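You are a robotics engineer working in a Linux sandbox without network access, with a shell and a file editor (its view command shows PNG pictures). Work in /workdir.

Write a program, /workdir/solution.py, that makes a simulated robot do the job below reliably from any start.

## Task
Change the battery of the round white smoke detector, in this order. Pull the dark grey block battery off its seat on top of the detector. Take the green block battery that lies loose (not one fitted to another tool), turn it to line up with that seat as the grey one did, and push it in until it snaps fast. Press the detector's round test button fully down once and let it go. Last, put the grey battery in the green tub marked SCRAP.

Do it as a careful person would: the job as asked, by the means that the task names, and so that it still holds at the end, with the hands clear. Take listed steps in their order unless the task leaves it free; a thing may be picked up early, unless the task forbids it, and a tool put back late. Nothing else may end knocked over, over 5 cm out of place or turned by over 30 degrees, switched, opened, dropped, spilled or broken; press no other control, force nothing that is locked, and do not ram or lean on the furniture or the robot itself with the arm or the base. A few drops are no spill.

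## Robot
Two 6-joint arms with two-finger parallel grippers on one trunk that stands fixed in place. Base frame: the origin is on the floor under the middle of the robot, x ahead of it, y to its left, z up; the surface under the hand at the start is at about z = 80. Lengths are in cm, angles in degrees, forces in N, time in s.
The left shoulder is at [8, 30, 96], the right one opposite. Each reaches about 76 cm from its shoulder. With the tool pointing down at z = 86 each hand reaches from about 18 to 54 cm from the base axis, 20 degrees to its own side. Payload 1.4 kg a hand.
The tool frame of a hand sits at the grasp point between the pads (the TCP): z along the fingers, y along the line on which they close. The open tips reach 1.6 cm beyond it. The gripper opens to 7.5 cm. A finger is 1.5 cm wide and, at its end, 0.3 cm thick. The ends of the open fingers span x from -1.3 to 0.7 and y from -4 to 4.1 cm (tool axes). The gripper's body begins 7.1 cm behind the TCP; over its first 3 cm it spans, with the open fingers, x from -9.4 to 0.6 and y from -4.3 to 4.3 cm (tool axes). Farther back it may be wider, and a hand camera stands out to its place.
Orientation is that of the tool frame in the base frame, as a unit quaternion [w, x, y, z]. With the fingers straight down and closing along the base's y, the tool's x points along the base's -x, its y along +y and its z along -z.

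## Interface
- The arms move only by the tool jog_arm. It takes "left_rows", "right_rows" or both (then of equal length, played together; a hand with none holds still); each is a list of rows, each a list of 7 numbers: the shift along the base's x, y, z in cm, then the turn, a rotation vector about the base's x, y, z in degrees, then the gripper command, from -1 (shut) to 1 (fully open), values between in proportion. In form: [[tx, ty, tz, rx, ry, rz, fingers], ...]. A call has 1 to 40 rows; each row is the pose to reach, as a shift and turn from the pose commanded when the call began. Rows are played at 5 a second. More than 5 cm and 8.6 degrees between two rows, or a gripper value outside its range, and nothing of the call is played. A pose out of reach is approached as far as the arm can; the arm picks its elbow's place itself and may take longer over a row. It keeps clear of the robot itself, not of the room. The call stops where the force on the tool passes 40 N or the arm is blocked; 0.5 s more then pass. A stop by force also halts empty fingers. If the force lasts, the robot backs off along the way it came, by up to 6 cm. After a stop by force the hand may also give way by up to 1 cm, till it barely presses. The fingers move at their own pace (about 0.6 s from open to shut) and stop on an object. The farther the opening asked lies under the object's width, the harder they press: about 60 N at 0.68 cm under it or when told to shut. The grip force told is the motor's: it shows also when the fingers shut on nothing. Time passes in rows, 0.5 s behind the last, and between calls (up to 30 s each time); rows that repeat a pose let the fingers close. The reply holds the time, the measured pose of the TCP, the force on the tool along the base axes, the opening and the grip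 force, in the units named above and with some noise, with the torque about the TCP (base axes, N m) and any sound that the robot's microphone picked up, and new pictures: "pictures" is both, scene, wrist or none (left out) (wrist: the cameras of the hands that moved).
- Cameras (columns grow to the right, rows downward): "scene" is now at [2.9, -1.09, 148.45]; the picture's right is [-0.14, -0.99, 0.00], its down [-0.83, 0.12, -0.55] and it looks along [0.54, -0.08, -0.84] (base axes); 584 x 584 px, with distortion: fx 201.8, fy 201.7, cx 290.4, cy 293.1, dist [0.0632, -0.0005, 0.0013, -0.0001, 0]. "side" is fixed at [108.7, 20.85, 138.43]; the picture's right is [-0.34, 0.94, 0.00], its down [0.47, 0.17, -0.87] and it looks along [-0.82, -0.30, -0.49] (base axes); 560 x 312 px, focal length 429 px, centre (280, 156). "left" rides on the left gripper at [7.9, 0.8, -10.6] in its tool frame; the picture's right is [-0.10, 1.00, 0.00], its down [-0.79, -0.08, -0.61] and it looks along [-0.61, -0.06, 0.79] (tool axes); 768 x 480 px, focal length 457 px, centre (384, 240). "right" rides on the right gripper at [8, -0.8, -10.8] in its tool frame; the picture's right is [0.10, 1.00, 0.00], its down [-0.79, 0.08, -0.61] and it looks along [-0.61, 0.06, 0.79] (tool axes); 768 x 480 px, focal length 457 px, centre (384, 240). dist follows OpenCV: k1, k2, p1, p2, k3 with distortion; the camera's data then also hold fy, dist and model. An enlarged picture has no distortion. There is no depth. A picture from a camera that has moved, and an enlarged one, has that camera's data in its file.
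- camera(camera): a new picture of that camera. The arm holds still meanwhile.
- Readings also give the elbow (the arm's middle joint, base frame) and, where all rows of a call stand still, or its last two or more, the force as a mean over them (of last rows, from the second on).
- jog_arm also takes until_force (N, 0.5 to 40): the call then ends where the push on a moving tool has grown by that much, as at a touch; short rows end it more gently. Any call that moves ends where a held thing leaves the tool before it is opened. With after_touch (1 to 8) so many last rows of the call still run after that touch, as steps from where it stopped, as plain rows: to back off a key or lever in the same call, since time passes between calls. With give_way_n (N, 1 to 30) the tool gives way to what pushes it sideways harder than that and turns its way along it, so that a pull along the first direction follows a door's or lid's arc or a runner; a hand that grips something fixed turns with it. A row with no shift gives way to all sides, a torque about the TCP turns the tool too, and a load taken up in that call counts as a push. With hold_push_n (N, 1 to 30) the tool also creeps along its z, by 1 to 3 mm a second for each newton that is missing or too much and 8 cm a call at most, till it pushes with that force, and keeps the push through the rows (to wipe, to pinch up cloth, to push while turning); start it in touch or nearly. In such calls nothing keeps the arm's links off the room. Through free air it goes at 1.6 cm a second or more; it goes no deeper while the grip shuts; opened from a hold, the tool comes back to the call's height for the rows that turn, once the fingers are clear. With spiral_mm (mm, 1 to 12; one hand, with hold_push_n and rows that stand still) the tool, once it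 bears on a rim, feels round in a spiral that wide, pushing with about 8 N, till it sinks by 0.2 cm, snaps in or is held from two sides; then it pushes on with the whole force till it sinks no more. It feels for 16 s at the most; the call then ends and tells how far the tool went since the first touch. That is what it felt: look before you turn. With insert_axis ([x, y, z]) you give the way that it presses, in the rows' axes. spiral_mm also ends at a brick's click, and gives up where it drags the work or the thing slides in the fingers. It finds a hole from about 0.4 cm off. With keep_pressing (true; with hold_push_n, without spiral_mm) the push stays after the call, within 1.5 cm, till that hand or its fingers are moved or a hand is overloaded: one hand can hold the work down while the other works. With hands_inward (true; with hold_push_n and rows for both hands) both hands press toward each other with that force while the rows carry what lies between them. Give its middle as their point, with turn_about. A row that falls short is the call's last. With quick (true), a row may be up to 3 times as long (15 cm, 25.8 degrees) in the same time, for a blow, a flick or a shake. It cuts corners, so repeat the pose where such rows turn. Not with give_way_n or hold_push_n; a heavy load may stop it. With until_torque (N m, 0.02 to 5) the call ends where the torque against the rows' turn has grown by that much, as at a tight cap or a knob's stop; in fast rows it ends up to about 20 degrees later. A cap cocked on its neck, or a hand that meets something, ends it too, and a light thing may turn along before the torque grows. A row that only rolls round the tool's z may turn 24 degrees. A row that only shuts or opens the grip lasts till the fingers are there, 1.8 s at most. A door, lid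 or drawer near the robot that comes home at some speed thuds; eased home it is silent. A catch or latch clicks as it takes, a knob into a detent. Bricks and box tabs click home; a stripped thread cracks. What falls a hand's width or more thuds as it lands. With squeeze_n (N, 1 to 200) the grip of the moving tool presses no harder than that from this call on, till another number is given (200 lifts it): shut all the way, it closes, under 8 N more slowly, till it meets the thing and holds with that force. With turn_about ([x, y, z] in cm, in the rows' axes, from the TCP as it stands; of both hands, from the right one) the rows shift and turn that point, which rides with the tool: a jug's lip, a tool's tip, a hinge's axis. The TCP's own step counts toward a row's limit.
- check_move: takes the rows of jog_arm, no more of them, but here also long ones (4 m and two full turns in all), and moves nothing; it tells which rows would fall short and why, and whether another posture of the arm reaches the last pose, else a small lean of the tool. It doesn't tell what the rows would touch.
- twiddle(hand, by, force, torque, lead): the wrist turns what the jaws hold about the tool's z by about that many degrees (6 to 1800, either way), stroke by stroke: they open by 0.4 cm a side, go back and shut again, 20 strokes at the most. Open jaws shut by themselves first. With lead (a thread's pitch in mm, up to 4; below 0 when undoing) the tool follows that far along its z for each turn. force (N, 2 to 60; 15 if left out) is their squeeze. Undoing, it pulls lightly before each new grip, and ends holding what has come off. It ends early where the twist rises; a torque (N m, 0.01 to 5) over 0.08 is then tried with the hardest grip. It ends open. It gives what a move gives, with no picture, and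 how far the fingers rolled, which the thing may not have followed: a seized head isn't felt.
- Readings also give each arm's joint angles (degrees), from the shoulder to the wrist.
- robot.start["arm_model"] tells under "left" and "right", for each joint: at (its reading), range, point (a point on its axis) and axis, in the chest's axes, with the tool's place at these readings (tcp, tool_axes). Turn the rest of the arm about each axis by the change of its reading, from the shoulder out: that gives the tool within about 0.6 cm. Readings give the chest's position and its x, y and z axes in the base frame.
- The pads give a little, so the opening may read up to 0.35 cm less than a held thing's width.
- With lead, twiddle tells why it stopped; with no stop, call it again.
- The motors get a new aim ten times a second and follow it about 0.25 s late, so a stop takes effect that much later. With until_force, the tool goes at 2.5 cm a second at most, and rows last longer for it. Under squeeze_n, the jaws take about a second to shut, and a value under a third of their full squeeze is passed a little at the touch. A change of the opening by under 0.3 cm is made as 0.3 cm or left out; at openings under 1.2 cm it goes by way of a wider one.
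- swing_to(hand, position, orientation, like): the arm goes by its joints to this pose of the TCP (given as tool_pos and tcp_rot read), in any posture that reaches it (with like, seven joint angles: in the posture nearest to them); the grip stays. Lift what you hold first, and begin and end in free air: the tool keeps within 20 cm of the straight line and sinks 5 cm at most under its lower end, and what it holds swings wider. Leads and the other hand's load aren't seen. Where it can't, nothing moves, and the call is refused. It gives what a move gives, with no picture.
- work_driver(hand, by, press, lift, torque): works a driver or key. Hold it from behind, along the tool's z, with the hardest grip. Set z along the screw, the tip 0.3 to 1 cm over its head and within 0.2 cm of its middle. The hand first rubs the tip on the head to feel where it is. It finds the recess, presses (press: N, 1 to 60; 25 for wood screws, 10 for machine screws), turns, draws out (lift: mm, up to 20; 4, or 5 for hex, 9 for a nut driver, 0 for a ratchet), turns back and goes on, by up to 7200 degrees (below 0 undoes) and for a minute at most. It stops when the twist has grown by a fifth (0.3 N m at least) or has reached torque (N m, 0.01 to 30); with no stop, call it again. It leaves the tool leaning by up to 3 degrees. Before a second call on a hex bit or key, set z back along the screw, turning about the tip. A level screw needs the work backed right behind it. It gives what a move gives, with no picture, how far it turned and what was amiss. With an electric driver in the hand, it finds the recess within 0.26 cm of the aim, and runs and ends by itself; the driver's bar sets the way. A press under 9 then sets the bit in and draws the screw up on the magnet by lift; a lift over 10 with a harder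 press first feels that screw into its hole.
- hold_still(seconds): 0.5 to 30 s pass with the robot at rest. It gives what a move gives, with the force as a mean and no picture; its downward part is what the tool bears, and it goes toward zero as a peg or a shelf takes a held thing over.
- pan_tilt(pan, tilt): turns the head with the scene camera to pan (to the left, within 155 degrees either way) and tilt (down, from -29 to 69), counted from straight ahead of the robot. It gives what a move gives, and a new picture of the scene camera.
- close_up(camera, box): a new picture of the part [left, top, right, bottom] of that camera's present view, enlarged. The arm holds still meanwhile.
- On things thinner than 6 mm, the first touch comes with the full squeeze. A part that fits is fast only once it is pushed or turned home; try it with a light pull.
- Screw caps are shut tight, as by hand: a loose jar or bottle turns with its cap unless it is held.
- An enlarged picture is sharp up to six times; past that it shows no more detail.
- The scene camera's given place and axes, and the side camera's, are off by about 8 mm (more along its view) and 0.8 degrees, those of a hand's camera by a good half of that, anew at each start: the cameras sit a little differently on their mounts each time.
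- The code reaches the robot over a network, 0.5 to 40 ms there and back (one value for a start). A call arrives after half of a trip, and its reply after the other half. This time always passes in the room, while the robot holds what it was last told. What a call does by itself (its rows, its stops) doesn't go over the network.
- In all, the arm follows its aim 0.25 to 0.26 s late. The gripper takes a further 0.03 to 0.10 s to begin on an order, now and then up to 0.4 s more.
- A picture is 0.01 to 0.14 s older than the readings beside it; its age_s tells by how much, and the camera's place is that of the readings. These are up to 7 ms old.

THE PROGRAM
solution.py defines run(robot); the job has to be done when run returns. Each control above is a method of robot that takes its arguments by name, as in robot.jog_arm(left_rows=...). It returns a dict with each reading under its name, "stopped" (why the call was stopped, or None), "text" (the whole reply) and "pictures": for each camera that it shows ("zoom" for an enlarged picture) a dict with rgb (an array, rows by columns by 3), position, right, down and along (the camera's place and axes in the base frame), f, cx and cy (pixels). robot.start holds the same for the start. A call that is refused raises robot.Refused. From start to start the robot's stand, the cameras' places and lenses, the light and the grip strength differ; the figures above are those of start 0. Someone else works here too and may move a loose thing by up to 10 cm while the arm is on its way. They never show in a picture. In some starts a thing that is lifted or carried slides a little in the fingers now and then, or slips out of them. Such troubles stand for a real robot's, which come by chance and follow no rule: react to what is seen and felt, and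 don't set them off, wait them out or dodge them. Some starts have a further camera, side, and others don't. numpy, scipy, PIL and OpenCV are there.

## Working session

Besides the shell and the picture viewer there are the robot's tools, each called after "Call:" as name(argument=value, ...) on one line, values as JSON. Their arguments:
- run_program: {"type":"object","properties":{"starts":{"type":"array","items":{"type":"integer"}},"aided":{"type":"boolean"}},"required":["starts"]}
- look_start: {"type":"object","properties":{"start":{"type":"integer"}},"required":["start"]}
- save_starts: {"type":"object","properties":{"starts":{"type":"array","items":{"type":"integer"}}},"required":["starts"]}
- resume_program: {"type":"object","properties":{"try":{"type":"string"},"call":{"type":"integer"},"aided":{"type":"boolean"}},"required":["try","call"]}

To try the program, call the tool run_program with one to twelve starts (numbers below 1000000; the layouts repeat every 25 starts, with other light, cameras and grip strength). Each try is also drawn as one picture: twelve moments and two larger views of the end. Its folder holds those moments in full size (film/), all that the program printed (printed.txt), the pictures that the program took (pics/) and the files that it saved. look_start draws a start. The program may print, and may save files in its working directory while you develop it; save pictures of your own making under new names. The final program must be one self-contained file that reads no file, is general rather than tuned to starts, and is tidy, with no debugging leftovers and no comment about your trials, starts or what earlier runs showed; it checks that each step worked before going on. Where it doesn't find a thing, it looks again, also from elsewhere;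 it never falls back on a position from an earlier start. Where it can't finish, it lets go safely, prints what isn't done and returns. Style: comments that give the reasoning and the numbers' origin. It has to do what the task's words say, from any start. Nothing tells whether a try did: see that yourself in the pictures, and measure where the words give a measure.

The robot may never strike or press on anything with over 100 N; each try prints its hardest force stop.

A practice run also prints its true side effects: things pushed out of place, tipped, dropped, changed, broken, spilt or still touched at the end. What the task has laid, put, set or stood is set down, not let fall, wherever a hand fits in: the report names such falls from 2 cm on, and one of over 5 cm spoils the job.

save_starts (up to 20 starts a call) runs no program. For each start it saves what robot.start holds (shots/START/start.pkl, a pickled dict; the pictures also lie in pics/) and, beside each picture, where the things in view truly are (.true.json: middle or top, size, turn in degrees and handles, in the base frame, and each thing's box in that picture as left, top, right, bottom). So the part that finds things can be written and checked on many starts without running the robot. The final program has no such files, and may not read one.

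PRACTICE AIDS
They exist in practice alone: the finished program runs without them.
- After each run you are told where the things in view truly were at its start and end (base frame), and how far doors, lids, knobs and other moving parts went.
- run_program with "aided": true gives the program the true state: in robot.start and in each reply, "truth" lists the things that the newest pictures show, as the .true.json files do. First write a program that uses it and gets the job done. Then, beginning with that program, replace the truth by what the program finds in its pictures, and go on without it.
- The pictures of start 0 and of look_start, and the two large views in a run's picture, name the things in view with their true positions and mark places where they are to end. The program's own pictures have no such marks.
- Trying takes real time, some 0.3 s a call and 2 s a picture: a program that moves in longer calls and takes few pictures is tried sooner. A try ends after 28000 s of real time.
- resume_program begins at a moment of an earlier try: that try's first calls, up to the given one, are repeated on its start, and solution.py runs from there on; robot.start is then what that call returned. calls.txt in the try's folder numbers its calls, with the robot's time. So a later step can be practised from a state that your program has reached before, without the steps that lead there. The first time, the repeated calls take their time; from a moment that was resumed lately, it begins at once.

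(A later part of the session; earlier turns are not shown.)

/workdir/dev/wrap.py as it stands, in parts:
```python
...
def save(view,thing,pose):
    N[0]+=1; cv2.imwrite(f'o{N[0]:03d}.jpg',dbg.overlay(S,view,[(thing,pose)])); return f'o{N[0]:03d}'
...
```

View /tmp/g1009.png

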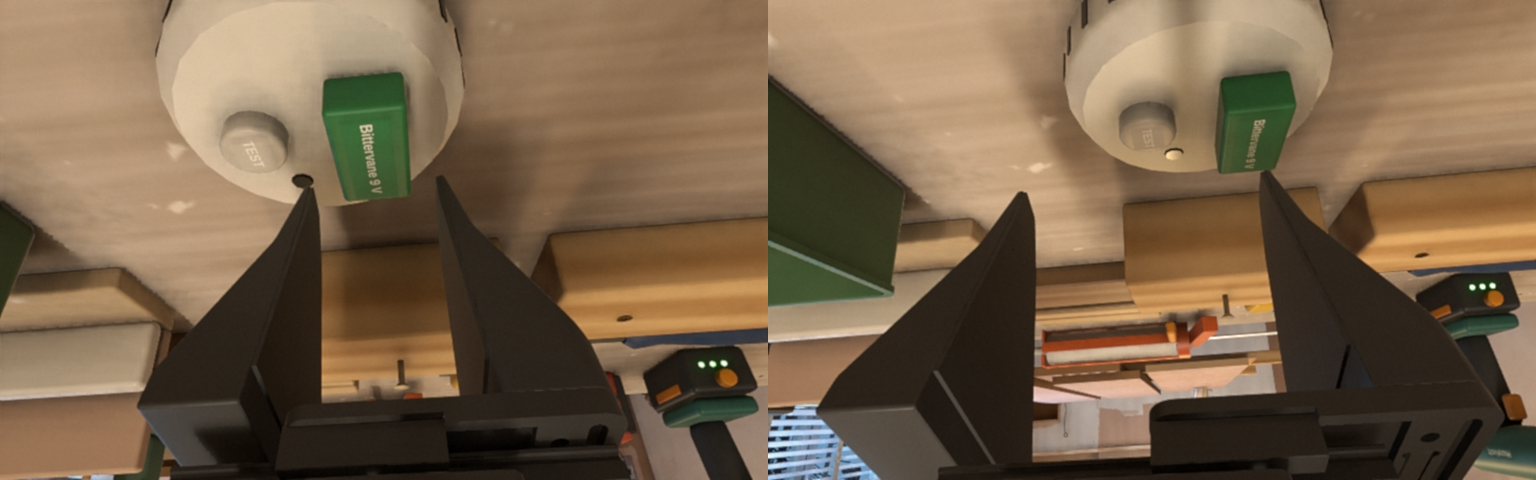

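View /tmp/ends.png

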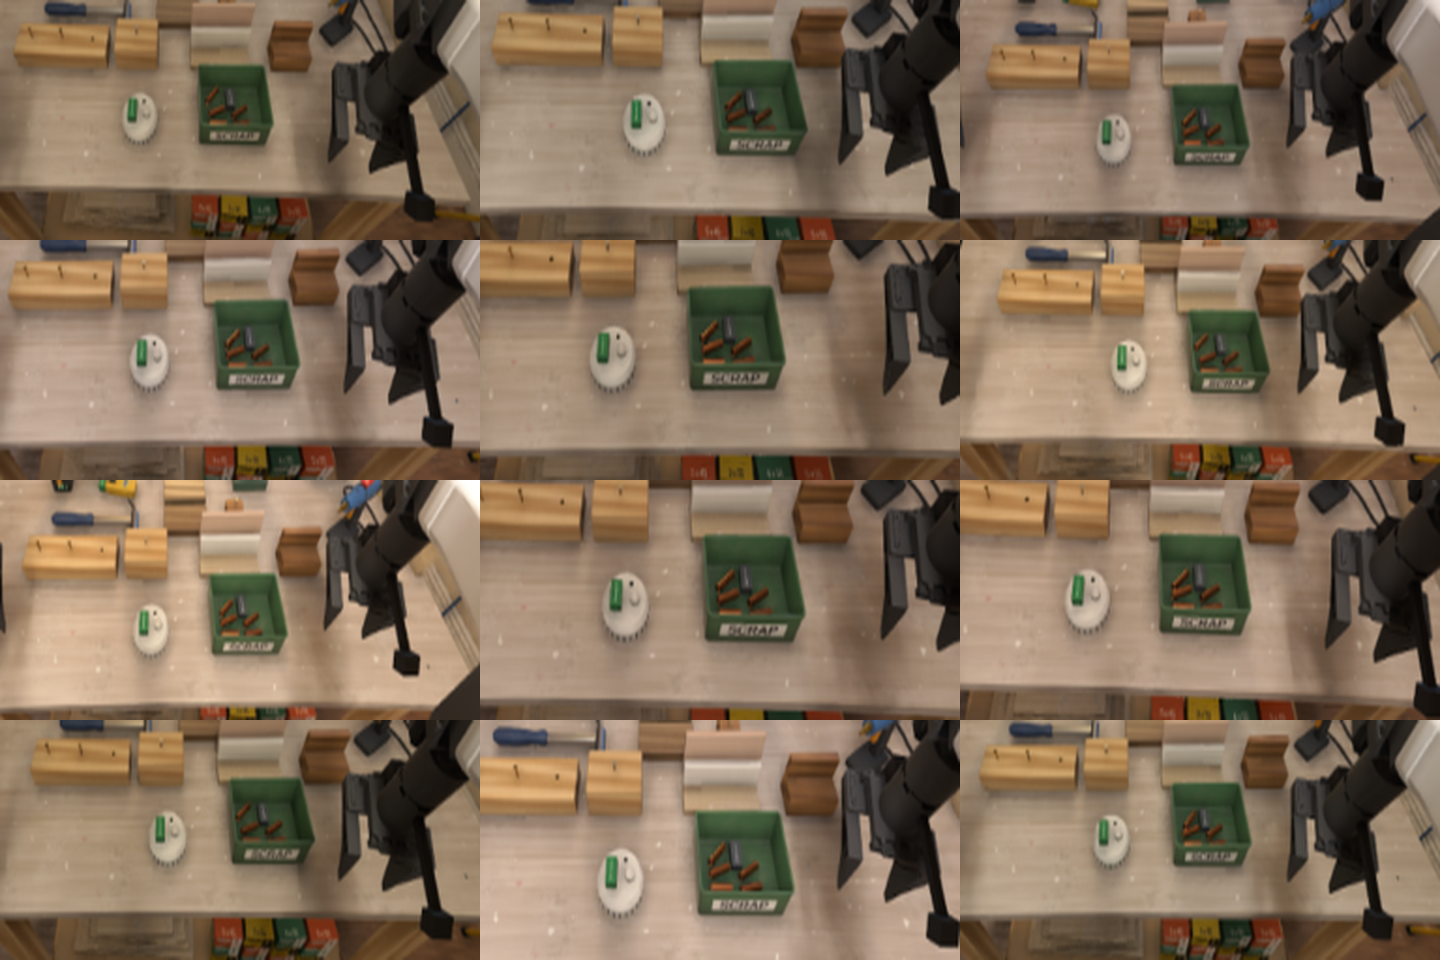

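Call:
run_program(starts=[1012,1013,1014,1015,1016,1017,1018,1019,1020,1021,1022,1023])

```text
start 1012: the program ran to its end; ended at 186 s after 141 calls; force stops 0; side effects: none; picture: runs/075_start1012/film.png
truly, at the start (base frame, cm): smoke detector middle [50.0, 10.0, 81.5], turned 0.0 degrees; smoke detector test button middle [50.0, 7.8, 83.4], slid to -0.0 (shut 0.0, open 0.4); grey block battery middle [50.0, 12.0, 83.9], turned 0.0 degrees; green offcut tub middle [52.0, -18.0, 83.5], turned -90.0 degrees; pipe offcut middle [49.2, -21.0, 81.1], turned -81.0 degrees; green block battery middle [50.0, 23.0, 80.8], turned 0.0 degrees; pipe offcut middle [52.2, -20.9, 81.1], turned -63.0 degrees; pipe offcut middle [49.2, -14.0, 81.1], turned -90.0 degrees; pipe offcut middle [52.2, -13.9, 81.1], turned -72.0 degrees; pipe offcut middle [55.2, -13.9, 81.1], turned -54.0 degrees; oak moulding middle [67.0, -39.0, 84.0], turned -90.0 degrees; fixing batten middle [68.0, 37.0, 82.2], turned -90.0 degrees; skirting sample middle [67.5, -16.0, 85.9], turned -90.0 degrees; stud offcut middle [68.0, 12.0, 83.1], turned -90.0 degrees; claw hammer middle [80.8, 31.3, 81.6], turned -90.0 degrees; dowel joint block middle [81.0, -20.0, 82.0], turned -90.0 degrees
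truly, at the end (base frame, cm): smoke detector middle [49.9, 10.0, 81.5], turned -1.0 degrees; smoke detector test button middle [49.9, 7.8, 83.4], slid to -0.0 (shut 0.0, open 0.4); grey block battery middle [55.3, -18.3, 81.2], turned 0.0 degrees; green offcut tub middle [52.0, -18.0, 83.5], turned -90.0 degrees; pipe offcut middle [49.2, -21.0, 81.2], turned -81.0 degrees; pipe offcut middle [52.2, -20.9, 81.2], turned -63.0 degrees; pipe offcut middle [49.2, -14.0, 81.1], turned -90.0 degrees; pipe offcut middle [52.2, -13.9, 81.2], turned -72.0 degrees; oak moulding middle [67.0, -39.0, 84.0], turned -90.0 degrees; pipe offcut middle [54.8, -13.6, 81.1], turned -52.0 degrees; green block battery middle [49.9, 12.0, 83.9], turned -1.0 degrees; fixing batten middle [68.0, 37.0, 82.2], turned -90.0 degrees; sunk screw head middle [68.0, 27.0, 84.4], turned to -0.0 degrees (shut 0.0, open 360.0); glue gun trigger middle [74.1, -55.4, 88.5], slid to -0.0 (shut 0.0, open 1.2)
truly, parts that move: smoke detector test button slides from 0 (shut) to 4 (open) mm: -0 at the start, -0 to 4 on the way, -0 at the end; glue gun switch turns from -8 (shut) to 8 (open) degrees: -8 at the start, -8 to -8 on the way, -8 at the end; middle screw head turns from 0 (shut) to 360 (open) degrees: -0 at the start, -0 to -0 on the way, -0 at the end; left screw head turns from 0 (shut) to 360 (open) degrees: -0 at the start, -0 to -0 on the way, -0 at the end; sunk screw head turns from 0 (shut) to 360 (open) degrees: -0 at the start, -0 to -0 on the way, -0 at the end; middle screw slides from 0 (shut) to 22 (open) mm: -0 at the start, -0 to -0 on the way, -0 at the end; left screw slides from 0 (shut) to 22 (open) mm: -0 at the start, -0 to -0 on the way, -0 at the end; proud nail slides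 from 0 (shut) to 16 (open) mm: 0 at the start, 0 to 0 on the way, 0 at the end
done: pull off the grey battery
done: snap in the green battery
done: press the test button
setback: the grey battery is not where it was
done: put the grey battery in the tub

start 1013: the program ran to its end; ended at 170 s after 122 calls; force stops 0; side effects: none; picture: runs/075_start1013/film.png
truly, at the start (base frame, cm): smoke detector middle [50.0, 0.0, 81.5], turned 0.0 degrees; smoke detector test button middle [50.0, -2.2, 83.4], slid to -0.0 (shut 0.0, open 0.4); grey block battery middle [50.0, 2.0, 83.9], turned 0.0 degrees; green offcut tub middle [52.0, -28.0, 83.5], turned -90.0 degrees; pipe offcut middle [49.2, -31.0, 81.1], turned -81.0 degrees; pipe offcut middle [49.2, -24.0, 81.1], turned -90.0 degrees; pipe offcut middle [52.2, -30.9, 81.1], turned -63.0 degrees; pipe offcut middle [52.2, -23.9, 81.1], turned -72.0 degrees; pipe offcut middle [55.2, -23.9, 81.1], turned -54.0 degrees; green block battery middle [50.0, 13.0, 80.8], turned 0.0 degrees; fixing batten middle [68.0, 27.0, 82.2], turned -90.0 degrees; skirting sample middle [67.5, -26.0, 85.9], turned -90.0 degrees; oak moulding middle [67.0, -49.0, 84.0], turned -90.0 degrees; stud offcut middle [68.0, 2.0, 83.1], turned -90.0 degrees; fluted dowel middle [81.0, -30.0, 85.2], slid to 0.0 (shut 0.0, open 2.5); claw hammer middle [80.8, 21.3, 81.6], turned -90.0 degrees
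truly, at the end (base frame, cm): smoke detector middle [49.9, 0.1, 81.5], turned 0.0 degrees; smoke detector test button middle [49.9, -2.1, 83.4], slid to -0.0 (shut 0.0, open 0.4); grey block battery middle [55.2, -28.3, 81.2], turned 0.0 degrees; green offcut tub middle [52.0, -28.0, 83.5], turned -90.0 degrees; pipe offcut middle [49.2, -31.0, 81.1], turned -81.0 degrees; pipe offcut middle [52.2, -30.9, 81.2], turned -63.0 degrees; pipe offcut middle [49.2, -24.0, 81.1], turned -90.0 degrees; pipe offcut middle [52.2, -23.9, 81.2], turned -72.0 degrees; pipe offcut middle [55.1, -23.6, 81.1], turned -52.0 degrees; oak moulding middle [67.0, -49.0, 84.0], turned -90.0 degrees; fixing batten middle [68.0, 27.0, 82.2], turned -90.0 degrees; skirting sample middle [67.5, -26.0, 85.9], turned -90.0 degrees; sunk screw head middle [68.0, 17.0, 84.4], turned to -0.0 degrees (shut 0.0, open 360.0); green block battery middle [49.9, 2.1, 83.9], turned -1.0 degrees
truly, parts that move: smoke detector test button slides from 0 (shut) to 4 (open) mm: -0 at the start, -0 to 4 on the way, -0 at the end; fluted dowel slides from 0 (shut) to 25 (open) mm: 0 at the start, 0 to 0 on the way, 0 at the end; left screw head turns from 0 (shut) to 360 (open) degrees: -0 at the start, -0 to -0 on the way, -0 at the end; middle screw head turns from 0 (shut) to 360 (open) degrees: -0 at the start, -0 to -0 on the way, -0 at the end; sunk screw head turns from 0 (shut) to 360 (open) degrees: -0 at the start, -0 to -0 on the way, -0 at the end; middle screw slides from 0 (shut) to 22 (open) mm: -0 at the start, -0 to -0 on the way, -0 at the end; proud nail slides from 0 (shut) to 16 (open) mm: 0 at the start, 0 to 0 on the way, 0 at the end; left screw slides from 0 (shut) to 22 (open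) mm: -0 at the start, -0 to -0 on the way, -0 at the end
done: pull off the grey battery
done: snap in the green battery
done: press the test button
done: put the grey battery in the tub

start 1014: the program ran to its end; ended at 154 s after 119 calls; force stops 0; side effects: none; picture: runs/075_start1014/film.png
truly, at the start (base frame, cm): smoke detector middle [45.0, 5.0, 81.5], turned 0.0 degrees; smoke detector test button middle [45.0, 2.8, 83.4], slid to -0.0 (shut 0.0, open 0.4); grey block battery middle [45.0, 7.0, 83.9], turned 0.0 degrees; green offcut tub middle [47.0, -23.0, 83.5], turned -90.0 degrees; green block battery middle [45.0, 18.0, 80.8], turned 0.0 degrees; pipe offcut middle [44.2, -26.0, 81.1], turned -81.0 degrees; pipe offcut middle [47.2, -25.9, 81.1], turned -63.0 degrees; pipe offcut middle [44.2, -19.0, 81.1], turned -90.0 degrees; pipe offcut middle [47.2, -18.9, 81.1], turned -72.0 degrees; middle screw head middle [63.0, 32.0, 86.6], turned to -0.0 degrees (shut 0.0, open 360.0); pipe offcut middle [50.2, -18.9, 81.1], turned -54.0 degrees; fixing batten middle [63.0, 32.0, 82.2], turned -90.0 degrees; sunk screw head middle [63.0, 22.0, 84.4], turned to -0.0 degrees (shut 0.0, open 360.0); left screw head middle [63.0, 42.0, 86.6], turned to -0.0 degrees (shut 0.0, open 360.0); proud nail middle [63.0, 7.0, 87.3], slid to 0.0 (shut 0.0, open 1.6); stud offcut middle [63.0, 7.0, 83.1], turned -90.0 degrees
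truly, at the end (base frame, cm): smoke detector middle [45.0, 5.1, 81.5], turned 0.0 degrees; smoke detector test button middle [45.0, 2.9, 83.4], slid to -0.0 (shut 0.0, open 0.4); grey block battery middle [50.5, -23.1, 81.2], turned 0.0 degrees; green offcut tub middle [47.0, -23.0, 83.5], turned -90.0 degrees; pipe offcut middle [44.2, -26.0, 81.2], turned -81.0 degrees; pipe offcut middle [47.2, -25.9, 81.2], turned -63.0 degrees; pipe offcut middle [44.2, -19.0, 81.2], turned -90.0 degrees; left screw head middle [63.0, 42.0, 86.6], turned to -0.0 degrees (shut 0.0, open 360.0); pipe offcut middle [47.2, -18.9, 81.2], turned -72.0 degrees; oak moulding middle [62.0, -44.0, 84.0], turned -90.0 degrees; middle screw head middle [63.0, 32.0, 86.6], turned to -0.0 degrees (shut 0.0, open 360.0); pipe offcut middle [50.1, -18.4, 81.1], turned -52.0 degrees; fixing batten middle [63.0, 32.0, 82.2], turned -90.0 degrees; sunk screw head middle [63.0, 22.0, 84.4], turned to -0.0 degrees (shut 0.0, open 360.0); green block battery middle [45.0, 7.1, 83.9], turned -1.0 degrees; skirting sample middle [62.5, -21.0, 85.9], turned -90.0 degrees
truly, parts that move: smoke detector test button slides from 0 (shut) to 4 (open) mm: -0 at the start, -0 to 4 on the way, -0 at the end; middle screw head turns from 0 (shut) to 360 (open) degrees: -0 at the start, -0 to -0 on the way, -0 at the end; sunk screw head turns from 0 (shut) to 360 (open) degrees: -0 at the start, -0 to -0 on the way, -0 at the end; left screw head turns from 0 (shut) to 360 (open) degrees: -0 at the start, -0 to -0 on the way, -0 at the end; proud nail slides from 0 (shut) to 16 (open) mm: 0 at the start, 0 to 0 on the way, 0 at the end; middle screw slides from 0 (shut) to 22 (open) mm: -0 at the start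, -0 to -0 on the way, -0 at the end; left screw slides from 0 (shut) to 22 (open) mm: -0 at the start, -0 to -0 on the way, -0 at the end
done: pull off the grey battery
done: snap in the green battery
done: press the test button
done: put the grey battery in the tub

start 1015: the program ran to its end; ended at 164 s after 122 calls; force stops 0; side effects: none; picture: runs/075_start1015/film.png
truly, at the start (base frame, cm): smoke detector middle [50.0, 5.0, 81.5], turned 0.0 degrees; smoke detector test button middle [50.0, 2.8, 83.4], slid to -0.0 (shut 0.0, open 0.4); grey block battery middle [50.0, 7.0, 83.9], turned 0.0 degrees; green offcut tub middle [52.0, -23.0, 83.5], turned -90.0 degrees; pipe offcut middle [49.2, -26.0, 81.1], turned -81.0 degrees; pipe offcut middle [52.2, -25.9, 81.1], turned -63.0 degrees; pipe offcut middle [49.2, -19.0, 81.1], turned -90.0 degrees; green block battery middle [50.0, 18.0, 80.8], turned 0.0 degrees; pipe offcut middle [52.2, -18.9, 81.1], turned -72.0 degrees; pipe offcut middle [55.2, -18.9, 81.1], turned -54.0 degrees; fixing batten middle [68.0, 32.0, 82.2], turned -90.0 degrees; skirting sample middle [67.5, -21.0, 85.9], turned -90.0 degrees; oak moulding middle [67.0, -44.0, 84.0], turned -90.0 degrees; proud nail middle [68.0, 7.0, 87.3], slid to 0.0 (shut 0.0, open 1.6); stud offcut middle [68.0, 7.0, 83.1], turned -90.0 degrees; claw hammer middle [80.8, 26.3, 81.6], turned -90.0 degrees
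truly, at the end (base frame, cm): smoke detector middle [50.0, 4.9, 81.5], turned 0.0 degrees; smoke detector test button middle [50.0, 2.7, 83.4], slid to -0.0 (shut 0.0, open 0.4); grey block battery middle [55.0, -23.3, 81.2], turned 0.0 degrees; green offcut tub middle [52.0, -23.0, 83.5], turned -90.0 degrees; pipe offcut middle [49.2, -26.0, 81.1], turned -81.0 degrees; pipe offcut middle [52.2, -25.9, 81.1], turned -63.0 degrees; pipe offcut middle [49.2, -19.0, 81.1], turned -90.0 degrees; pipe offcut middle [52.2, -18.9, 81.1], turned -72.0 degrees; pipe offcut middle [55.1, -18.5, 81.1], turned -52.0 degrees; oak moulding middle [67.0, -44.0, 84.0], turned -90.0 degrees; fixing batten middle [68.0, 32.0, 82.2], turned -90.0 degrees; green block battery middle [50.0, 6.9, 83.9], turned 0.0 degrees; sunk screw head middle [68.0, 22.0, 84.4], turned to -0.0 degrees (shut 0.0, open 360.0); skirting sample middle [67.5, -21.0, 85.9], turned -90.0 degrees
truly, parts that move: smoke detector test button slides from 0 (shut) to 4 (open) mm: -0 at the start, -0 to 4 on the way, -0 at the end; proud nail slides from 0 (shut) to 16 (open) mm: 0 at the start, 0 to 0 on the way, 0 at the end; fluted dowel slides from 0 (shut) to 25 (open) mm: 0 at the start, 0 to 0 on the way, 0 at the end; left screw head turns from 0 (shut) to 360 (open) degrees: -0 at the start, -0 to -0 on the way, -0 at the end; middle screw head turns from 0 (shut) to 360 (open) degrees: -0 at the start, -0 to -0 on the way, -0 at the end; sunk screw head turns from 0 (shut) to 360 (open) degrees: -0 at the start, -0 to -0 on the way, -0 at the end; middle screw slides from 0 (shut) to 22 (open) mm: -0 at the start, -0 to -0 on the way, -0 at the end; left screw slides from 0 (shut) to 22 (open)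 mm: -0 at the start, -0 to -0 on the way, -0 at the end
done: pull off the grey battery
done: snap in the green battery
done: press the test button
done: put the grey battery in the tub

start 1016: the program ran to its end; ended at 191 s after 140 calls; force stops 0; side effects: none; picture: runs/075_start1016/film.png
truly, at the start (base frame, cm): smoke detector middle [50.0, 10.0, 81.5], turned 0.0 degrees; smoke detector test button middle [50.0, 7.8, 83.4], slid to -0.0 (shut 0.0, open 0.4); grey block battery middle [50.0, 12.0, 83.9], turned 0.0 degrees; green offcut tub middle [52.0, -18.0, 83.5], turned -90.0 degrees; green block battery middle [50.0, 23.0, 80.8], turned 0.0 degrees; pipe offcut middle [49.2, -21.0, 81.1], turned -81.0 degrees; pipe offcut middle [52.2, -20.9, 81.1], turned -63.0 degrees; pipe offcut middle [49.2, -14.0, 81.1], turned -90.0 degrees; pipe offcut middle [52.2, -13.9, 81.1], turned -72.0 degrees; pipe offcut middle [55.2, -13.9, 81.1], turned -54.0 degrees; fixing batten middle [68.0, 37.0, 82.2], turned -90.0 degrees; oak moulding middle [67.0, -39.0, 84.0], turned -90.0 degrees; skirting sample middle [67.5, -16.0, 85.9], turned -90.0 degrees; stud offcut middle [68.0, 12.0, 83.1], turned -90.0 degrees; claw hammer middle [80.8, 31.3, 81.6], turned -90.0 degrees; fluted dowel middle [81.0, -20.0, 85.2], slid to 0.0 (shut 0.0, open 2.5)
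truly, at the end (base frame, cm): smoke detector middle [50.0, 10.1, 81.5], turned 1.0 degrees; smoke detector test button middle [50.0, 7.9, 83.4], slid to -0.0 (shut 0.0, open 0.4); grey block battery middle [55.1, -18.0, 81.2], turned 0.0 degrees; green offcut tub middle [52.0, -18.0, 83.5], turned -90.0 degrees; pipe offcut middle [49.2, -21.0, 81.1], turned -81.0 degrees; pipe offcut middle [52.2, -20.9, 81.1], turned -63.0 degrees; pipe offcut middle [49.2, -14.0, 81.1], turned -90.0 degrees; green block battery middle [50.0, 12.1, 83.9], turned 0.0 degrees; pipe offcut middle [52.2, -13.9, 81.1], turned -72.0 degrees; oak moulding middle [67.0, -39.0, 84.0], turned -90.0 degrees; pipe offcut middle [55.3, -13.6, 81.1], turned -47.0 degrees; fixing batten middle [68.0, 37.0, 82.2], turned -90.0 degrees; sunk screw head middle [68.0, 27.0, 84.4], turned to -0.0 degrees (shut 0.0, open 360.0)
truly, parts that move: smoke detector test button slides from 0 (shut) to 4 (open) mm: -0 at the start, -0 to 4 on the way, -0 at the end; fluted dowel slides from 0 (shut) to 25 (open) mm: 0 at the start, 0 to 0 on the way, 0 at the end; glue gun switch turns from -8 (shut) to 8 (open) degrees: -8 at the start, -8 to -8 on the way, -8 at the end; middle screw head turns from 0 (shut) to 360 (open) degrees: -0 at the start, -0 to -0 on the way, -0 at the end; left screw head turns from 0 (shut) to 360 (open) degrees: -0 at the start, -0 to -0 on the way, -0 at the end; sunk screw head turns from 0 (shut) to 360 (open) degrees: -0 at the start, -0 to -0 on the way, -0 at the end; middle screw slides from 0 (shut) to 22 (open) mm: -0 at the start, -0 to -0 on the way, -0 at the end; proud nail slides from 0 (shut) to 16 (open) mm: 0 at the start, 0 to 0 on the way, 0 at the end
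done: pull off the grey battery
setback: the green battery slipped out of the left hand
done: snap in the green battery
done: press the test button
done: put the grey battery in the tub

start 1017: the program ran to its end; ended at 253 s after 186 calls; force stops 0; side effects: none; picture: runs/075_start1017/film.png
truly, at the start (base frame, cm): smoke detector middle [50.0, 0.0, 81.5], turned 0.0 degrees; smoke detector test button middle [50.0, -2.2, 83.4], slid to -0.0 (shut 0.0, open 0.4); grey block battery middle [50.0, 2.0, 83.9], turned 0.0 degrees; green offcut tub middle [52.0, -28.0, 83.5], turned -90.0 degrees; pipe offcut middle [49.2, -31.0, 81.1], turned -81.0 degrees; pipe offcut middle [49.2, -24.0, 81.1], turned -90.0 degrees; pipe offcut middle [52.2, -30.9, 81.1], turned -63.0 degrees; pipe offcut middle [52.2, -23.9, 81.1], turned -72.0 degrees; pipe offcut middle [55.2, -23.9, 81.1], turned -54.0 degrees; green block battery middle [50.0, 13.0, 80.8], turned 0.0 degrees; fixing batten middle [68.0, 27.0, 82.2], turned -90.0 degrees; skirting sample middle [67.5, -26.0, 85.9], turned -90.0 degrees; oak moulding middle [67.0, -49.0, 84.0], turned -90.0 degrees; proud nail middle [68.0, 2.0, 87.3], slid to 0.0 (shut 0.0, open 1.6); stud offcut middle [68.0, 2.0, 83.1], turned -90.0 degrees; fluted dowel middle [81.0, -30.0, 85.2], slid to 0.0 (shut 0.0, open 2.5)
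truly, at the end (base frame, cm): smoke detector middle [50.0, 0.2, 81.5], turned 1.0 degrees; smoke detector test button middle [50.0, -2.0, 83.4], slid to -0.0 (shut 0.0, open 0.4); grey block battery middle [54.8, -28.4, 81.2], turned 0.0 degrees; green offcut tub middle [52.0, -28.0, 83.5], turned -90.0 degrees; pipe offcut middle [49.2, -31.0, 81.1], turned -81.0 degrees; pipe offcut middle [52.2, -30.9, 81.2], turned -63.0 degrees; pipe offcut middle [49.2, -24.0, 81.2], turned -90.0 degrees; pipe offcut middle [52.2, -23.9, 81.1], turned -72.0 degrees; pipe offcut middle [55.2, -23.9, 81.2], turned -54.0 degrees; oak moulding middle [67.0, -49.0, 84.0], turned -90.0 degrees; fixing batten middle [68.0, 27.0, 82.2], turned -90.0 degrees; skirting sample middle [67.5, -26.0, 85.9], turned -90.0 degrees
truly, parts that move: smoke detector test button slides from 0 (shut) to 4 (open) mm: -0 at the start, -0 to 4 on the way, -0 at the end; proud nail slides from 0 (shut) to 16 (open) mm: 0 at the start, 0 to 0 on the way, 0 at the end; fluted dowel slides from 0 (shut) to 25 (open) mm: 0 at the start, 0 to 0 on the way, 0 at the end; left screw head turns from 0 (shut) to 360 (open) degrees: -0 at the start, -0 to -0 on the way, -0 at the end; middle screw head turns from 0 (shut) to 360 (open) degrees: -0 at the start, -0 to -0 on the way, -0 at the end; sunk screw head turns from 0 (shut) to 360 (open) degrees: -0 at the start, -0 to -0 on the way, -0 at the end; middle screw slides from 0 (shut) to 22 (open) mm: -0 at the start, -0 to -0 on the way, -0 at the end; left screw slides from 0 (shut) to 22 (open) mm: -0 at the start, -0 to -0 on the way, -0 at the end
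setback: the grey battery slipped out of the left hand
done: pull off the grey battery
done: snap in the green battery
done: press the test button
setback: the grey battery is not where it was
done: put the grey battery in the tub

start 1018: the program ran to its end; ended at 154 s after 118 calls; force stops 0; side effects: none; picture: runs/075_start1018/film.png
truly, at the start (base frame, cm): smoke detector middle [45.0, 5.0, 81.5], turned 0.0 degrees; smoke detector test button middle [45.0, 2.8, 83.4], slid to -0.0 (shut 0.0, open 0.4); grey block battery middle [45.0, 7.0, 83.9], turned 0.0 degrees; green offcut tub middle [47.0, -23.0, 83.5], turned -90.0 degrees; green block battery middle [45.0, 18.0, 80.8], turned 0.0 degrees; pipe offcut middle [44.2, -26.0, 81.1], turned -81.0 degrees; pipe offcut middle [47.2, -25.9, 81.1], turned -63.0 degrees; pipe offcut middle [44.2, -19.0, 81.1], turned -90.0 degrees; pipe offcut middle [47.2, -18.9, 81.1], turned -72.0 degrees; pipe offcut middle [50.2, -18.9, 81.1], turned -54.0 degrees; fixing batten middle [63.0, 32.0, 82.2], turned -90.0 degrees; stud offcut middle [63.0, 7.0, 83.1], turned -90.0 degrees; skirting sample middle [62.5, -21.0, 85.9], turned -90.0 degrees; oak moulding middle [62.0, -44.0, 84.0], turned -90.0 degrees; claw hammer middle [75.8, 26.3, 81.6], turned -90.0 degrees; drill driver chuck middle [78.7, 41.0, 100.7], turned to -0.0 degrees (shut 0.0, open 360.0)
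truly, at the end (base frame, cm): smoke detector middle [45.1, 5.1, 81.5], turned -1.0 degrees; smoke detector test button middle [45.0, 2.9, 83.4], slid to -0.0 (shut 0.0, open 0.4); grey block battery middle [50.1, -23.2, 81.2], turned 0.0 degrees; green offcut tub middle [47.0, -23.0, 83.5], turned -90.0 degrees; pipe offcut middle [44.2, -26.0, 81.2], turned -81.0 degrees; pipe offcut middle [47.2, -25.9, 81.2], turned -63.0 degrees; pipe offcut middle [44.2, -19.0, 81.1], turned -90.0 degrees; pipe offcut middle [47.2, -18.9, 81.2], turned -72.0 degrees; pipe offcut middle [51.0, -17.7, 81.2], turned -51.0 degrees; oak moulding middle [62.0, -44.0, 84.0], turned -90.0 degrees; fixing batten middle [63.0, 32.0, 82.2], turned -90.0 degrees; green block battery middle [45.1, 7.1, 83.9], turned 0.0 degrees; skirting sample middle [62.5, -21.0, 85.9], turned -90.0 degrees; sunk screw head middle [63.0, 22.0, 84.4], turned to -0.0 degrees (shut 0.0, open 360.0)
truly, parts that move: smoke detector test button slides from 0 (shut) to 4 (open) mm: -0 at the start, -0 to 4 on the way, -0 at the end; drill driver chuck turns from 0 (shut) to 360 (open) degrees: -0 at the start, -0 to -0 on the way, -0 at the end; glue gun trigger slides from 0 (shut) to 12 (open) mm: -0 at the start, -0 to -0 on the way, -0 at the end; glue gun switch turns from -8 (shut) to 8 (open) degrees: -8 at the start, -8 to -8 on the way, -8 at the end; left screw head turns from 0 (shut) to 360 (open) degrees: -0 at the start, -0 to -0 on the way, -0 at the end; middle screw head turns from 0 (shut) to 360 (open) degrees: -0 at the start, -0 to -0 on the way, -0 at the end; sunk screw head turns from 0 (shut) to 360 (open) degrees: -0 at the start, -0 to -0 on the way, -0 at the end; middle screw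 slides from 0 (shut) to 22 (open) mm: -0 at the start, -0 to -0 on the way, -0 at the end
done: pull off the grey battery
done: snap in the green battery
done: press the test button
done: put the grey battery in the tub

start 1019: the program ran to its end; ended at 171 s after 127 calls; force stops 0; side effects: none; picture: runs/075_start1019/film.png
truly, at the start (base frame, cm): smoke detector middle [50.0, 5.0, 81.5], turned 0.0 degrees; smoke detector test button middle [50.0, 2.8, 83.4], slid to -0.0 (shut 0.0, open 0.4); grey block battery middle [50.0, 7.0, 83.9], turned 0.0 degrees; green offcut tub middle [52.0, -23.0, 83.5], turned -90.0 degrees; pipe offcut middle [49.2, -26.0, 81.1], turned -81.0 degrees; pipe offcut middle [52.2, -25.9, 81.1], turned -63.0 degrees; pipe offcut middle [49.2, -19.0, 81.1], turned -90.0 degrees; green block battery middle [50.0, 18.0, 80.8], turned 0.0 degrees; pipe offcut middle [52.2, -18.9, 81.1], turned -72.0 degrees; pipe offcut middle [55.2, -18.9, 81.1], turned -54.0 degrees; fixing batten middle [68.0, 32.0, 82.2], turned -90.0 degrees; skirting sample middle [67.5, -21.0, 85.9], turned -90.0 degrees; oak moulding middle [67.0, -44.0, 84.0], turned -90.0 degrees; stud offcut middle [68.0, 7.0, 83.1], turned -90.0 degrees; claw hammer middle [80.8, 26.3, 81.6], turned -90.0 degrees; fluted dowel middle [81.0, -25.0, 85.2], slid to 0.0 (shut 0.0, open 2.5)
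truly, at the end (base frame, cm): smoke detector middle [49.9, 5.2, 81.5], turned 0.0 degrees; smoke detector test button middle [49.9, 3.0, 83.4], slid to -0.0 (shut 0.0, open 0.4); grey block battery middle [55.5, -23.4, 81.2], turned -1.0 degrees; green offcut tub middle [52.0, -23.0, 83.5], turned -90.0 degrees; pipe offcut middle [49.2, -26.0, 81.2], turned -81.0 degrees; pipe offcut middle [52.2, -25.9, 81.2], turned -63.0 degrees; pipe offcut middle [49.2, -19.0, 81.2], turned -90.0 degrees; pipe offcut middle [52.2, -19.0, 81.2], turned -72.0 degrees; pipe offcut middle [56.0, -17.8, 81.2], turned -52.0 degrees; oak moulding middle [67.0, -44.0, 84.0], turned -90.0 degrees; green block battery middle [49.8, 7.2, 83.9], turned 0.0 degrees; fixing batten middle [68.0, 32.0, 82.2], turned -90.0 degrees; sunk screw head middle [68.0, 22.0, 84.4], turned to -0.0 degrees (shut 0.0, open 360.0); skirting sample middle [67.5, -21.0, 85.9], turned -90.0 degrees; glue gun trigger middle [74.1, -60.4, 88.5], slid to -0.0 (shut 0.0, open 1.2)
truly, parts that move: smoke detector test button slides from 0 (shut) to 4 (open) mm: -0 at the start, -0 to 4 on the way, -0 at the end; fluted dowel slides from 0 (shut) to 25 (open) mm: 0 at the start, 0 to 0 on the way, 0 at the end; left screw head turns from 0 (shut) to 360 (open) degrees: -0 at the start, -0 to -0 on the way, -0 at the end; middle screw head turns from 0 (shut) to 360 (open) degrees: -0 at the start, -0 to -0 on the way, -0 at the end; sunk screw head turns from 0 (shut) to 360 (open) degrees: -0 at the start, -0 to -0 on the way, -0 at the end; middle screw slides from 0 (shut) to 22 (open) mm: -0 at the start, -0 to -0 on the way, -0 at the end; proud nail slides from 0 (shut) to 16 (open) mm: 0 at the start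, 0 to 0 on the way, 0 at the end; left screw slides from 0 (shut) to 22 (open) mm: -0 at the start, -0 to -0 on the way, -0 at the end
done: pull off the grey battery
done: snap in the green battery
done: press the test button
done: put the grey battery in the tub

start 1020: the program ran to its end; ended at 161 s after 116 calls; force stops 0; side effects: none; picture: runs/075_start1020/film.png
truly, at the start (base frame, cm): smoke detector middle [50.0, 10.0, 81.5], turned 0.0 degrees; smoke detector test button middle [50.0, 7.8, 83.4], slid to -0.0 (shut 0.0, open 0.4); grey block battery middle [50.0, 12.0, 83.9], turned 0.0 degrees; green offcut tub middle [52.0, -18.0, 83.5], turned -90.0 degrees; green block battery middle [50.0, 23.0, 80.8], turned 0.0 degrees; pipe offcut middle [49.2, -21.0, 81.1], turned -81.0 degrees; pipe offcut middle [52.2, -20.9, 81.1], turned -63.0 degrees; pipe offcut middle [49.2, -14.0, 81.1], turned -90.0 degrees; pipe offcut middle [52.2, -13.9, 81.1], turned -72.0 degrees; pipe offcut middle [55.2, -13.9, 81.1], turned -54.0 degrees; fixing batten middle [68.0, 37.0, 82.2], turned -90.0 degrees; oak moulding middle [67.0, -39.0, 84.0], turned -90.0 degrees; skirting sample middle [67.5, -16.0, 85.9], turned -90.0 degrees; stud offcut middle [68.0, 12.0, 83.1], turned -90.0 degrees; claw hammer middle [80.8, 31.3, 81.6], turned -90.0 degrees; dowel joint block middle [81.0, -20.0, 82.0], turned -90.0 degrees
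truly, at the end (base frame, cm): smoke detector middle [50.0, 10.1, 81.5], turned -1.0 degrees; smoke detector test button middle [49.9, 7.9, 83.4], slid to -0.0 (shut 0.0, open 0.4); grey block battery middle [55.2, -18.1, 81.2], turned 0.0 degrees; green offcut tub middle [52.0, -18.0, 83.5], turned -90.0 degrees; pipe offcut middle [49.2, -21.0, 81.2], turned -81.0 degrees; pipe offcut middle [52.2, -20.9, 81.2], turned -63.0 degrees; pipe offcut middle [49.2, -14.0, 81.2], turned -90.0 degrees; green block battery middle [50.0, 12.1, 83.9], turned 0.0 degrees; pipe offcut middle [52.2, -13.9, 81.2], turned -72.0 degrees; oak moulding middle [67.0, -39.0, 84.0], turned -90.0 degrees; fixing batten middle [68.0, 37.0, 82.2], turned -90.0 degrees; pipe offcut middle [55.6, -12.9, 81.2], turned -52.0 degrees; sunk screw head middle [68.0, 27.0, 84.4], turned to -0.0 degrees (shut 0.0, open 360.0); glue gun trigger middle [74.1, -55.4, 88.5], slid to -0.0 (shut 0.0, open 1.2); glue gun switch middle [75.0, -57.0, 94.9], turned to -8.0 degrees (shut -8.0, open 8.0)
truly, parts that move: smoke detector test button slides from 0 (shut) to 4 (open) mm: -0 at the start, -0 to 4 on the way, -0 at the end; middle screw head turns from 0 (shut) to 360 (open) degrees: -0 at the start, -0 to -0 on the way, -0 at the end; left screw head turns from 0 (shut) to 360 (open) degrees: -0 at the start, -0 to -0 on the way, -0 at the end; sunk screw head turns from 0 (shut) to 360 (open) degrees: -0 at the start, -0 to -0 on the way, -0 at the end; middle screw slides from 0 (shut) to 22 (open) mm: -0 at the start, -0 to -0 on the way, -0 at the end; proud nail slides from 0 (shut) to 16 (open) mm: 0 at the start, 0 to 0 on the way, 0 at the end; left screw slides from 0 (shut) to 22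 (open) mm: -0 at the start, -0 to -0 on the way, -0 at the end; glue gun switch turns from -8 (shut) to 8 (open) degrees: -8 at the start, -8 to -8 on the way, -8 at the end
done: pull off the grey battery
done: snap in the green battery
done: press the test button
done: put the grey battery in the tub

start 1021: the program ran to its end; ended at 167 s after 121 calls; force stops 0; side effects: none; picture: runs/075_start1021/film.png
truly, at the start (base frame, cm): smoke detector middle [50.0, 0.0, 81.5], turned 0.0 degrees; smoke detector test button middle [50.0, -2.2, 83.4], slid to -0.0 (shut 0.0, open 0.4); grey block battery middle [50.0, 2.0, 83.9], turned 0.0 degrees; green offcut tub middle [52.0, -28.0, 83.5], turned -90.0 degrees; pipe offcut middle [49.2, -31.0, 81.1], turned -81.0 degrees; pipe offcut middle [49.2, -24.0, 81.1], turned -90.0 degrees; pipe offcut middle [52.2, -30.9, 81.1], turned -63.0 degrees; pipe offcut middle [52.2, -23.9, 81.1], turned -72.0 degrees; pipe offcut middle [55.2, -23.9, 81.1], turned -54.0 degrees; green block battery middle [50.0, 13.0, 80.8], turned 0.0 degrees; fixing batten middle [68.0, 27.0, 82.2], turned -90.0 degrees; skirting sample middle [67.5, -26.0, 85.9], turned -90.0 degrees; oak moulding middle [67.0, -49.0, 84.0], turned -90.0 degrees; stud offcut middle [68.0, 2.0, 83.1], turned -90.0 degrees; fluted dowel middle [81.0, -30.0, 85.2], slid to 0.0 (shut 0.0, open 2.5); claw hammer middle [80.8, 21.3, 81.6], turned -90.0 degrees
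truly, at the end (base frame, cm): smoke detector middle [50.0, 0.0, 81.5], turned 1.0 degrees; smoke detector test button middle [50.0, -2.2, 83.4], slid to -0.0 (shut 0.0, open 0.4); grey block battery middle [55.4, -28.3, 81.2], turned 0.0 degrees; green offcut tub middle [52.0, -28.0, 83.5], turned -90.0 degrees; pipe offcut middle [49.2, -31.0, 81.2], turned -81.0 degrees; pipe offcut middle [52.2, -30.9, 81.2], turned -63.0 degrees; pipe offcut middle [49.2, -24.0, 81.2], turned -90.0 degrees; pipe offcut middle [52.2, -23.9, 81.2], turned -72.0 degrees; pipe offcut middle [55.8, -22.9, 81.2], turned -52.0 degrees; oak moulding middle [67.0, -49.0, 84.0], turned -90.0 degrees; skirting sample middle [67.5, -26.0, 85.9], turned -90.0 degrees; fixing batten middle [68.0, 27.0, 82.2], turned -90.0 degrees
truly, parts that move: smoke detector test button slides from 0 (shut) to 4 (open) mm: -0 at the start, -0 to 4 on the way, -0 at the end; fluted dowel slides from 0 (shut) to 25 (open) mm: 0 at the start, 0 to 0 on the way, 0 at the end; left screw head turns from 0 (shut) to 360 (open) degrees: -0 at the start, -0 to -0 on the way, -0 at the end; middle screw head turns from 0 (shut) to 360 (open) degrees: -0 at the start, -0 to -0 on the way, -0 at the end; sunk screw head turns from 0 (shut) to 360 (open) degrees: -0 at the start, -0 to -0 on the way, -0 at the end; middle screw slides from 0 (shut) to 22 (open) mm: -0 at the start, -0 to -0 on the way, -0 at the end; proud nail slides from 0 (shut) to 16 (open) mm: 0 at the start, 0 to 0 on the way, 0 at the end; left screw slides from 0 (shut) to 22 (open) mm: -0 at the start, -0 to -0 on the way, -0 at the end
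done: pull off the grey battery
done: snap in the green battery
done: press the test button
done: put the grey battery in the tub

start 1022: the program ran to its end; ended at 155 s after 123 calls; force stops 0; side effects: none; picture: runs/075_start1022/film.png
truly, at the start (base frame, cm): smoke detector middle [45.0, 5.0, 81.5], turned 0.0 degrees; smoke detector test button middle [45.0, 2.8, 83.4], slid to -0.0 (shut 0.0, open 0.4); grey block battery middle [45.0, 7.0, 83.9], turned 0.0 degrees; green offcut tub middle [47.0, -23.0, 83.5], turned -90.0 degrees; green block battery middle [45.0, 18.0, 80.8], turned 0.0 degrees; pipe offcut middle [44.2, -26.0, 81.1], turned -81.0 degrees; pipe offcut middle [47.2, -25.9, 81.1], turned -63.0 degrees; pipe offcut middle [44.2, -19.0, 81.1], turned -90.0 degrees; pipe offcut middle [47.2, -18.9, 81.1], turned -72.0 degrees; pipe offcut middle [50.2, -18.9, 81.1], turned -54.0 degrees; fixing batten middle [63.0, 32.0, 82.2], turned -90.0 degrees; sunk screw head middle [63.0, 22.0, 84.4], turned to -0.0 degrees (shut 0.0, open 360.0); stud offcut middle [63.0, 7.0, 83.1], turned -90.0 degrees; skirting sample middle [62.5, -21.0, 85.9], turned -90.0 degrees; oak moulding middle [62.0, -44.0, 84.0], turned -90.0 degrees; claw hammer middle [75.8, 26.3, 81.6], turned -90.0 degrees
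truly, at the end (base frame, cm): smoke detector middle [45.0, 5.2, 81.5], turned 0.0 degrees; smoke detector test button middle [45.0, 3.0, 83.4], slid to -0.0 (shut 0.0, open 0.4); grey block battery middle [49.9, -23.3, 81.2], turned 0.0 degrees; green offcut tub middle [47.0, -23.0, 83.5], turned -90.0 degrees; pipe offcut middle [44.2, -26.0, 81.2], turned -81.0 degrees; pipe offcut middle [47.2, -25.9, 81.2], turned -63.0 degrees; pipe offcut middle [44.2, -19.0, 81.2], turned -90.0 degrees; pipe offcut middle [47.2, -18.9, 81.2], turned -72.0 degrees; pipe offcut middle [50.6, -18.5, 81.2], turned -52.0 degrees; oak moulding middle [62.0, -44.0, 84.0], turned -90.0 degrees; fixing batten middle [63.0, 32.0, 82.2], turned -90.0 degrees; sunk screw head middle [63.0, 22.0, 84.4], turned to -0.0 degrees (shut 0.0, open 360.0); green block battery middle [45.0, 7.2, 83.9], turned 0.0 degrees; skirting sample middle [62.5, -21.0, 85.9], turned -90.0 degrees; glue gun trigger middle [69.1, -60.4, 88.5], slid to -0.0 (shut 0.0, open 1.2); glue gun switch middle [70.0, -62.0, 94.9], turned to -8.0 degrees (shut -8.0, open 8.0)
truly, parts that move: smoke detector test button slides from 0 (shut) to 4 (open) mm: -0 at the start, -0 to 4 on the way, -0 at the end; sunk screw head turns from 0 (shut) to 360 (open) degrees: -0 at the start, -0 to -0 on the way, -0 at the end; glue gun trigger slides from 0 (shut) to 12 (open) mm: -0 at the start, -0 to -0 on the way, -0 at the end; glue gun switch turns from -8 (shut) to 8 (open) degrees: -8 at the start, -8 to -8 on the way, -8 at the end; left screw head turns from 0 (shut) to 360 (open) degrees: -0 at the start, -0 to -0 on the way, -0 at the end; middle screw head turns from 0 (shut) to 360 (open) degrees: -0 at the start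, -0 to -0 on the way, -0 at the end; middle screw slides from 0 (shut) to 22 (open) mm: -0 at the start, -0 to -0 on the way, -0 at the end; proud nail slides from 0 (shut) to 16 (open) mm: 0 at the start, 0 to 0 on the way, 0 at the end
done: pull off the grey battery
done: snap in the green battery
done: press the test button
done: put the grey battery in the tub

start 1023: the program ran to its end; ended at 170 s after 128 calls; force stops 0; side effects: none; picture: runs/075_start1023/film.png
truly, at the start (base frame, cm): smoke detector middle [50.0, 5.0, 81.5], turned 0.0 degrees; smoke detector test button middle [50.0, 2.8, 83.4], slid to -0.0 (shut 0.0, open 0.4); grey block battery middle [50.0, 7.0, 83.9], turned 0.0 degrees; green offcut tub middle [52.0, -23.0, 83.5], turned -90.0 degrees; pipe offcut middle [49.2, -26.0, 81.1], turned -81.0 degrees; pipe offcut middle [52.2, -25.9, 81.1], turned -63.0 degrees; pipe offcut middle [49.2, -19.0, 81.1], turned -90.0 degrees; green block battery middle [50.0, 18.0, 80.8], turned 0.0 degrees; pipe offcut middle [52.2, -18.9, 81.1], turned -72.0 degrees; pipe offcut middle [55.2, -18.9, 81.1], turned -54.0 degrees; fixing batten middle [68.0, 32.0, 82.2], turned -90.0 degrees; skirting sample middle [67.5, -21.0, 85.9], turned -90.0 degrees; oak moulding middle [67.0, -44.0, 84.0], turned -90.0 degrees; stud offcut middle [68.0, 7.0, 83.1], turned -90.0 degrees; claw hammer middle [80.8, 26.3, 81.6], turned -90.0 degrees; dowel joint block middle [81.0, -25.0, 82.0], turned -90.0 degrees
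truly, at the end (base frame, cm): smoke detector middle [50.1, 5.2, 81.5], turned -2.0 degrees; smoke detector test button middle [50.0, 3.0, 83.4], slid to -0.0 (shut 0.0, open 0.4); grey block battery middle [55.3, -23.3, 81.2], turned 0.0 degrees; green offcut tub middle [52.0, -23.0, 83.5], turned -90.0 degrees; pipe offcut middle [49.2, -26.0, 81.2], turned -81.0 degrees; pipe offcut middle [52.2, -25.9, 81.2], turned -63.0 degrees; pipe offcut middle [49.2, -19.0, 81.2], turned -90.0 degrees; pipe offcut middle [52.2, -18.9, 81.2], turned -72.0 degrees; pipe offcut middle [55.1, -18.5, 81.1], turned -52.0 degrees; oak moulding middle [67.0, -44.0, 84.0], turned -90.0 degrees; fixing batten middle [68.0, 32.0, 82.2], turned -90.0 degrees; green block battery middle [50.2, 7.2, 83.9], turned 0.0 degrees; sunk screw head middle [68.0, 22.0, 84.4], turned to -0.0 degrees (shut 0.0, open 360.0); skirting sample middle [67.5, -21.0, 85.9], turned -90.0 degrees
truly, parts that move: smoke detector test button slides from 0 (shut) to 4 (open) mm: -0 at the start, -0 to 4 on the way, -0 at the end; left screw head turns from 0 (shut) to 360 (open) degrees: -0 at the start, -0 to -0 on the way, -0 at the end; middle screw head turns from 0 (shut) to 360 (open) degrees: -0 at the start, -0 to -0 on the way, -0 at the end; sunk screw head turns from 0 (shut) to 360 (open) degrees: -0 at the start, -0 to -0 on the way, -0 at the end; middle screw slides from 0 (shut) to 22 (open) mm: -0 at the start, -0 to -0 on the way, -0 at the end; proud nail slides from 0 (shut) to 16 (open) mm: 0 at the start, 0 to 0 on the way, 0 at the end; left screw slides from 0 (shut) to 22 (open) mm: -0 at the start, -0 to -0 on the way, -0 at the end
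done: pull off the grey battery
done: snap in the green battery
done: press the test button
done: put the grey battery in the tub
```

```bash
cd /workdir; grep -nEi "start [0-9]|trial|earlier run|debug|truth|open\(|pickle|imwrite|\.save\(|TODO" solution.py; grep -n "print(" solution.py; sed -n 1,60p solution.py
```

```text
821:        self.offset, self.twist = np.zeros(3), np.eye(3)       # from the readings to the truth
1741:                print("done:", steps.pop(0)[0])
1743:                print("setback:", setback)
1750:            print("setback:", setback)
1752:            print("NOT DONE:", name)
"""Change the battery of a smoke detector, test it, and scrap the old battery.

The detector stands loose, so the right hand pins it while the left pulls the grey battery off.
The left hand parks that battery on the bench, fits the green one and presses the button; the
right hand, the only one that reaches the tub, then sets the grey battery down in it.

The arms' readings are some millimetres and degrees off, while the seat forgives about 2 mm and
3 degrees. So the head camera only tells where to look, and every grasp and fit is steered by
outlines that are matched in the hand's own camera. Lengths are in cm, angles in degrees.
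"""
import re
from collections import namedtuple
from contextlib import suppress

import cv2
import numpy as np
from scipy.spatial.transform import Rotation

# ------------------------------------------------------------------------------------ geometry

AHEAD, LEFT, UP = np.eye(3)


def unit(v):
    return v / np.linalg.norm(v, axis=-1, keepdims=True)


def turn(vector):
    return Rotation.from_rotvec(np.radians(vector)).as_matrix()


def angles(matrix):
    return np.degrees(Rotation.from_matrix(matrix).as_rotvec())


def heading(matrix):
    return np.degrees(np.arctan2(matrix[1, 0], matrix[0, 0]))


def between(a, b):
    """The angle between two directions."""
    return np.degrees(np.arctan2(np.linalg.norm(np.cross(a, b)), a @ b))


def apart(a, b):
    """Distance between two points as seen from above."""
    return np.linalg.norm((a - b)[..., :2], axis=-1)


class Pose:
    """A place p and a set of axes R (its columns)."""

    def __init__(self, p=(0, 0, 0), R=np.eye(3)):
        self.p, self.R = np.array(p, float), R

    def __matmul__(self, other):
        return Pose(self.points(other.p), self.R @ other.R)

    def __add__(self, step):
        """Shifted and turned in place by six numbers, as in a row of jog_arm."""
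```

```bash
cd /workdir; cmp solution.py runs/075_start1023/solution.py && echo same; python3 -c "
from PIL import Image
import glob
ims=[]
for d in sorted(glob.glob('runs/075_start*')):
    im=Image.open(sorted(glob.glob(d+'/film/*.png'))[-1]).convert('RGB')
    w,h=im.size
    ims.append(im.crop((int(w*.36),int(h*.40),int(w*.76),int(h*.60))).resize((480,240),Image.LANCZOS))
S=Image.new('RGB',(480*3,240*4))
for i,im in enumerate(ims): S.paste(im,(480*(i%3),240*(i//3)))
S.save('/tmp/ends2.png')
S=Image.new('RGB',(768*2,480))
for i,s in enumerate((1017,1021)):
    f=sorted(glob.glob(f'runs/075_start{s}/pics/*_left.png'))[-1]; print(f)
    S.paste(Image.open(f).convert('RGB'),(768*i,0))
S.save('/tmp/g2.png')
"; grep -H setback runs/074_*/printed.txt runs/075_*/printed.txt; grep -c "^done" runs/074_*/printed.txt runs/075_*/printed.txt | cut -d: -f2 | sort | uniq -c
```

```text
same
runs/075_start1017/pics/152_left.png
runs/075_start1021/pics/096_left.png
runs/074_start1001/printed.txt:setback: the green battery slipped out of the left hand
runs/074_start1002/printed.txt:setback: the grey battery is not where it was
runs/074_start1003/printed.txt:setback: the grey battery is not where it was
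runs/074_start1008/printed.txt:setback: the green battery slipped out of the left hand
runs/074_start1010/printed.txt:setback: the grey battery is not where it was
runs/074_start1010/printed.txt:setback: the grey battery slipped out of the right hand
runs/075_start1012/printed.txt:setback: the grey battery is not where it was
runs/075_start1016/printed.txt:setback: the green battery slipped out of the left hand
runs/075_start1017/printed.txt:setback: the grey battery slipped out of the left hand
runs/075_start1017/printed.txt:setback: the grey battery is not where it was
     24 4
```

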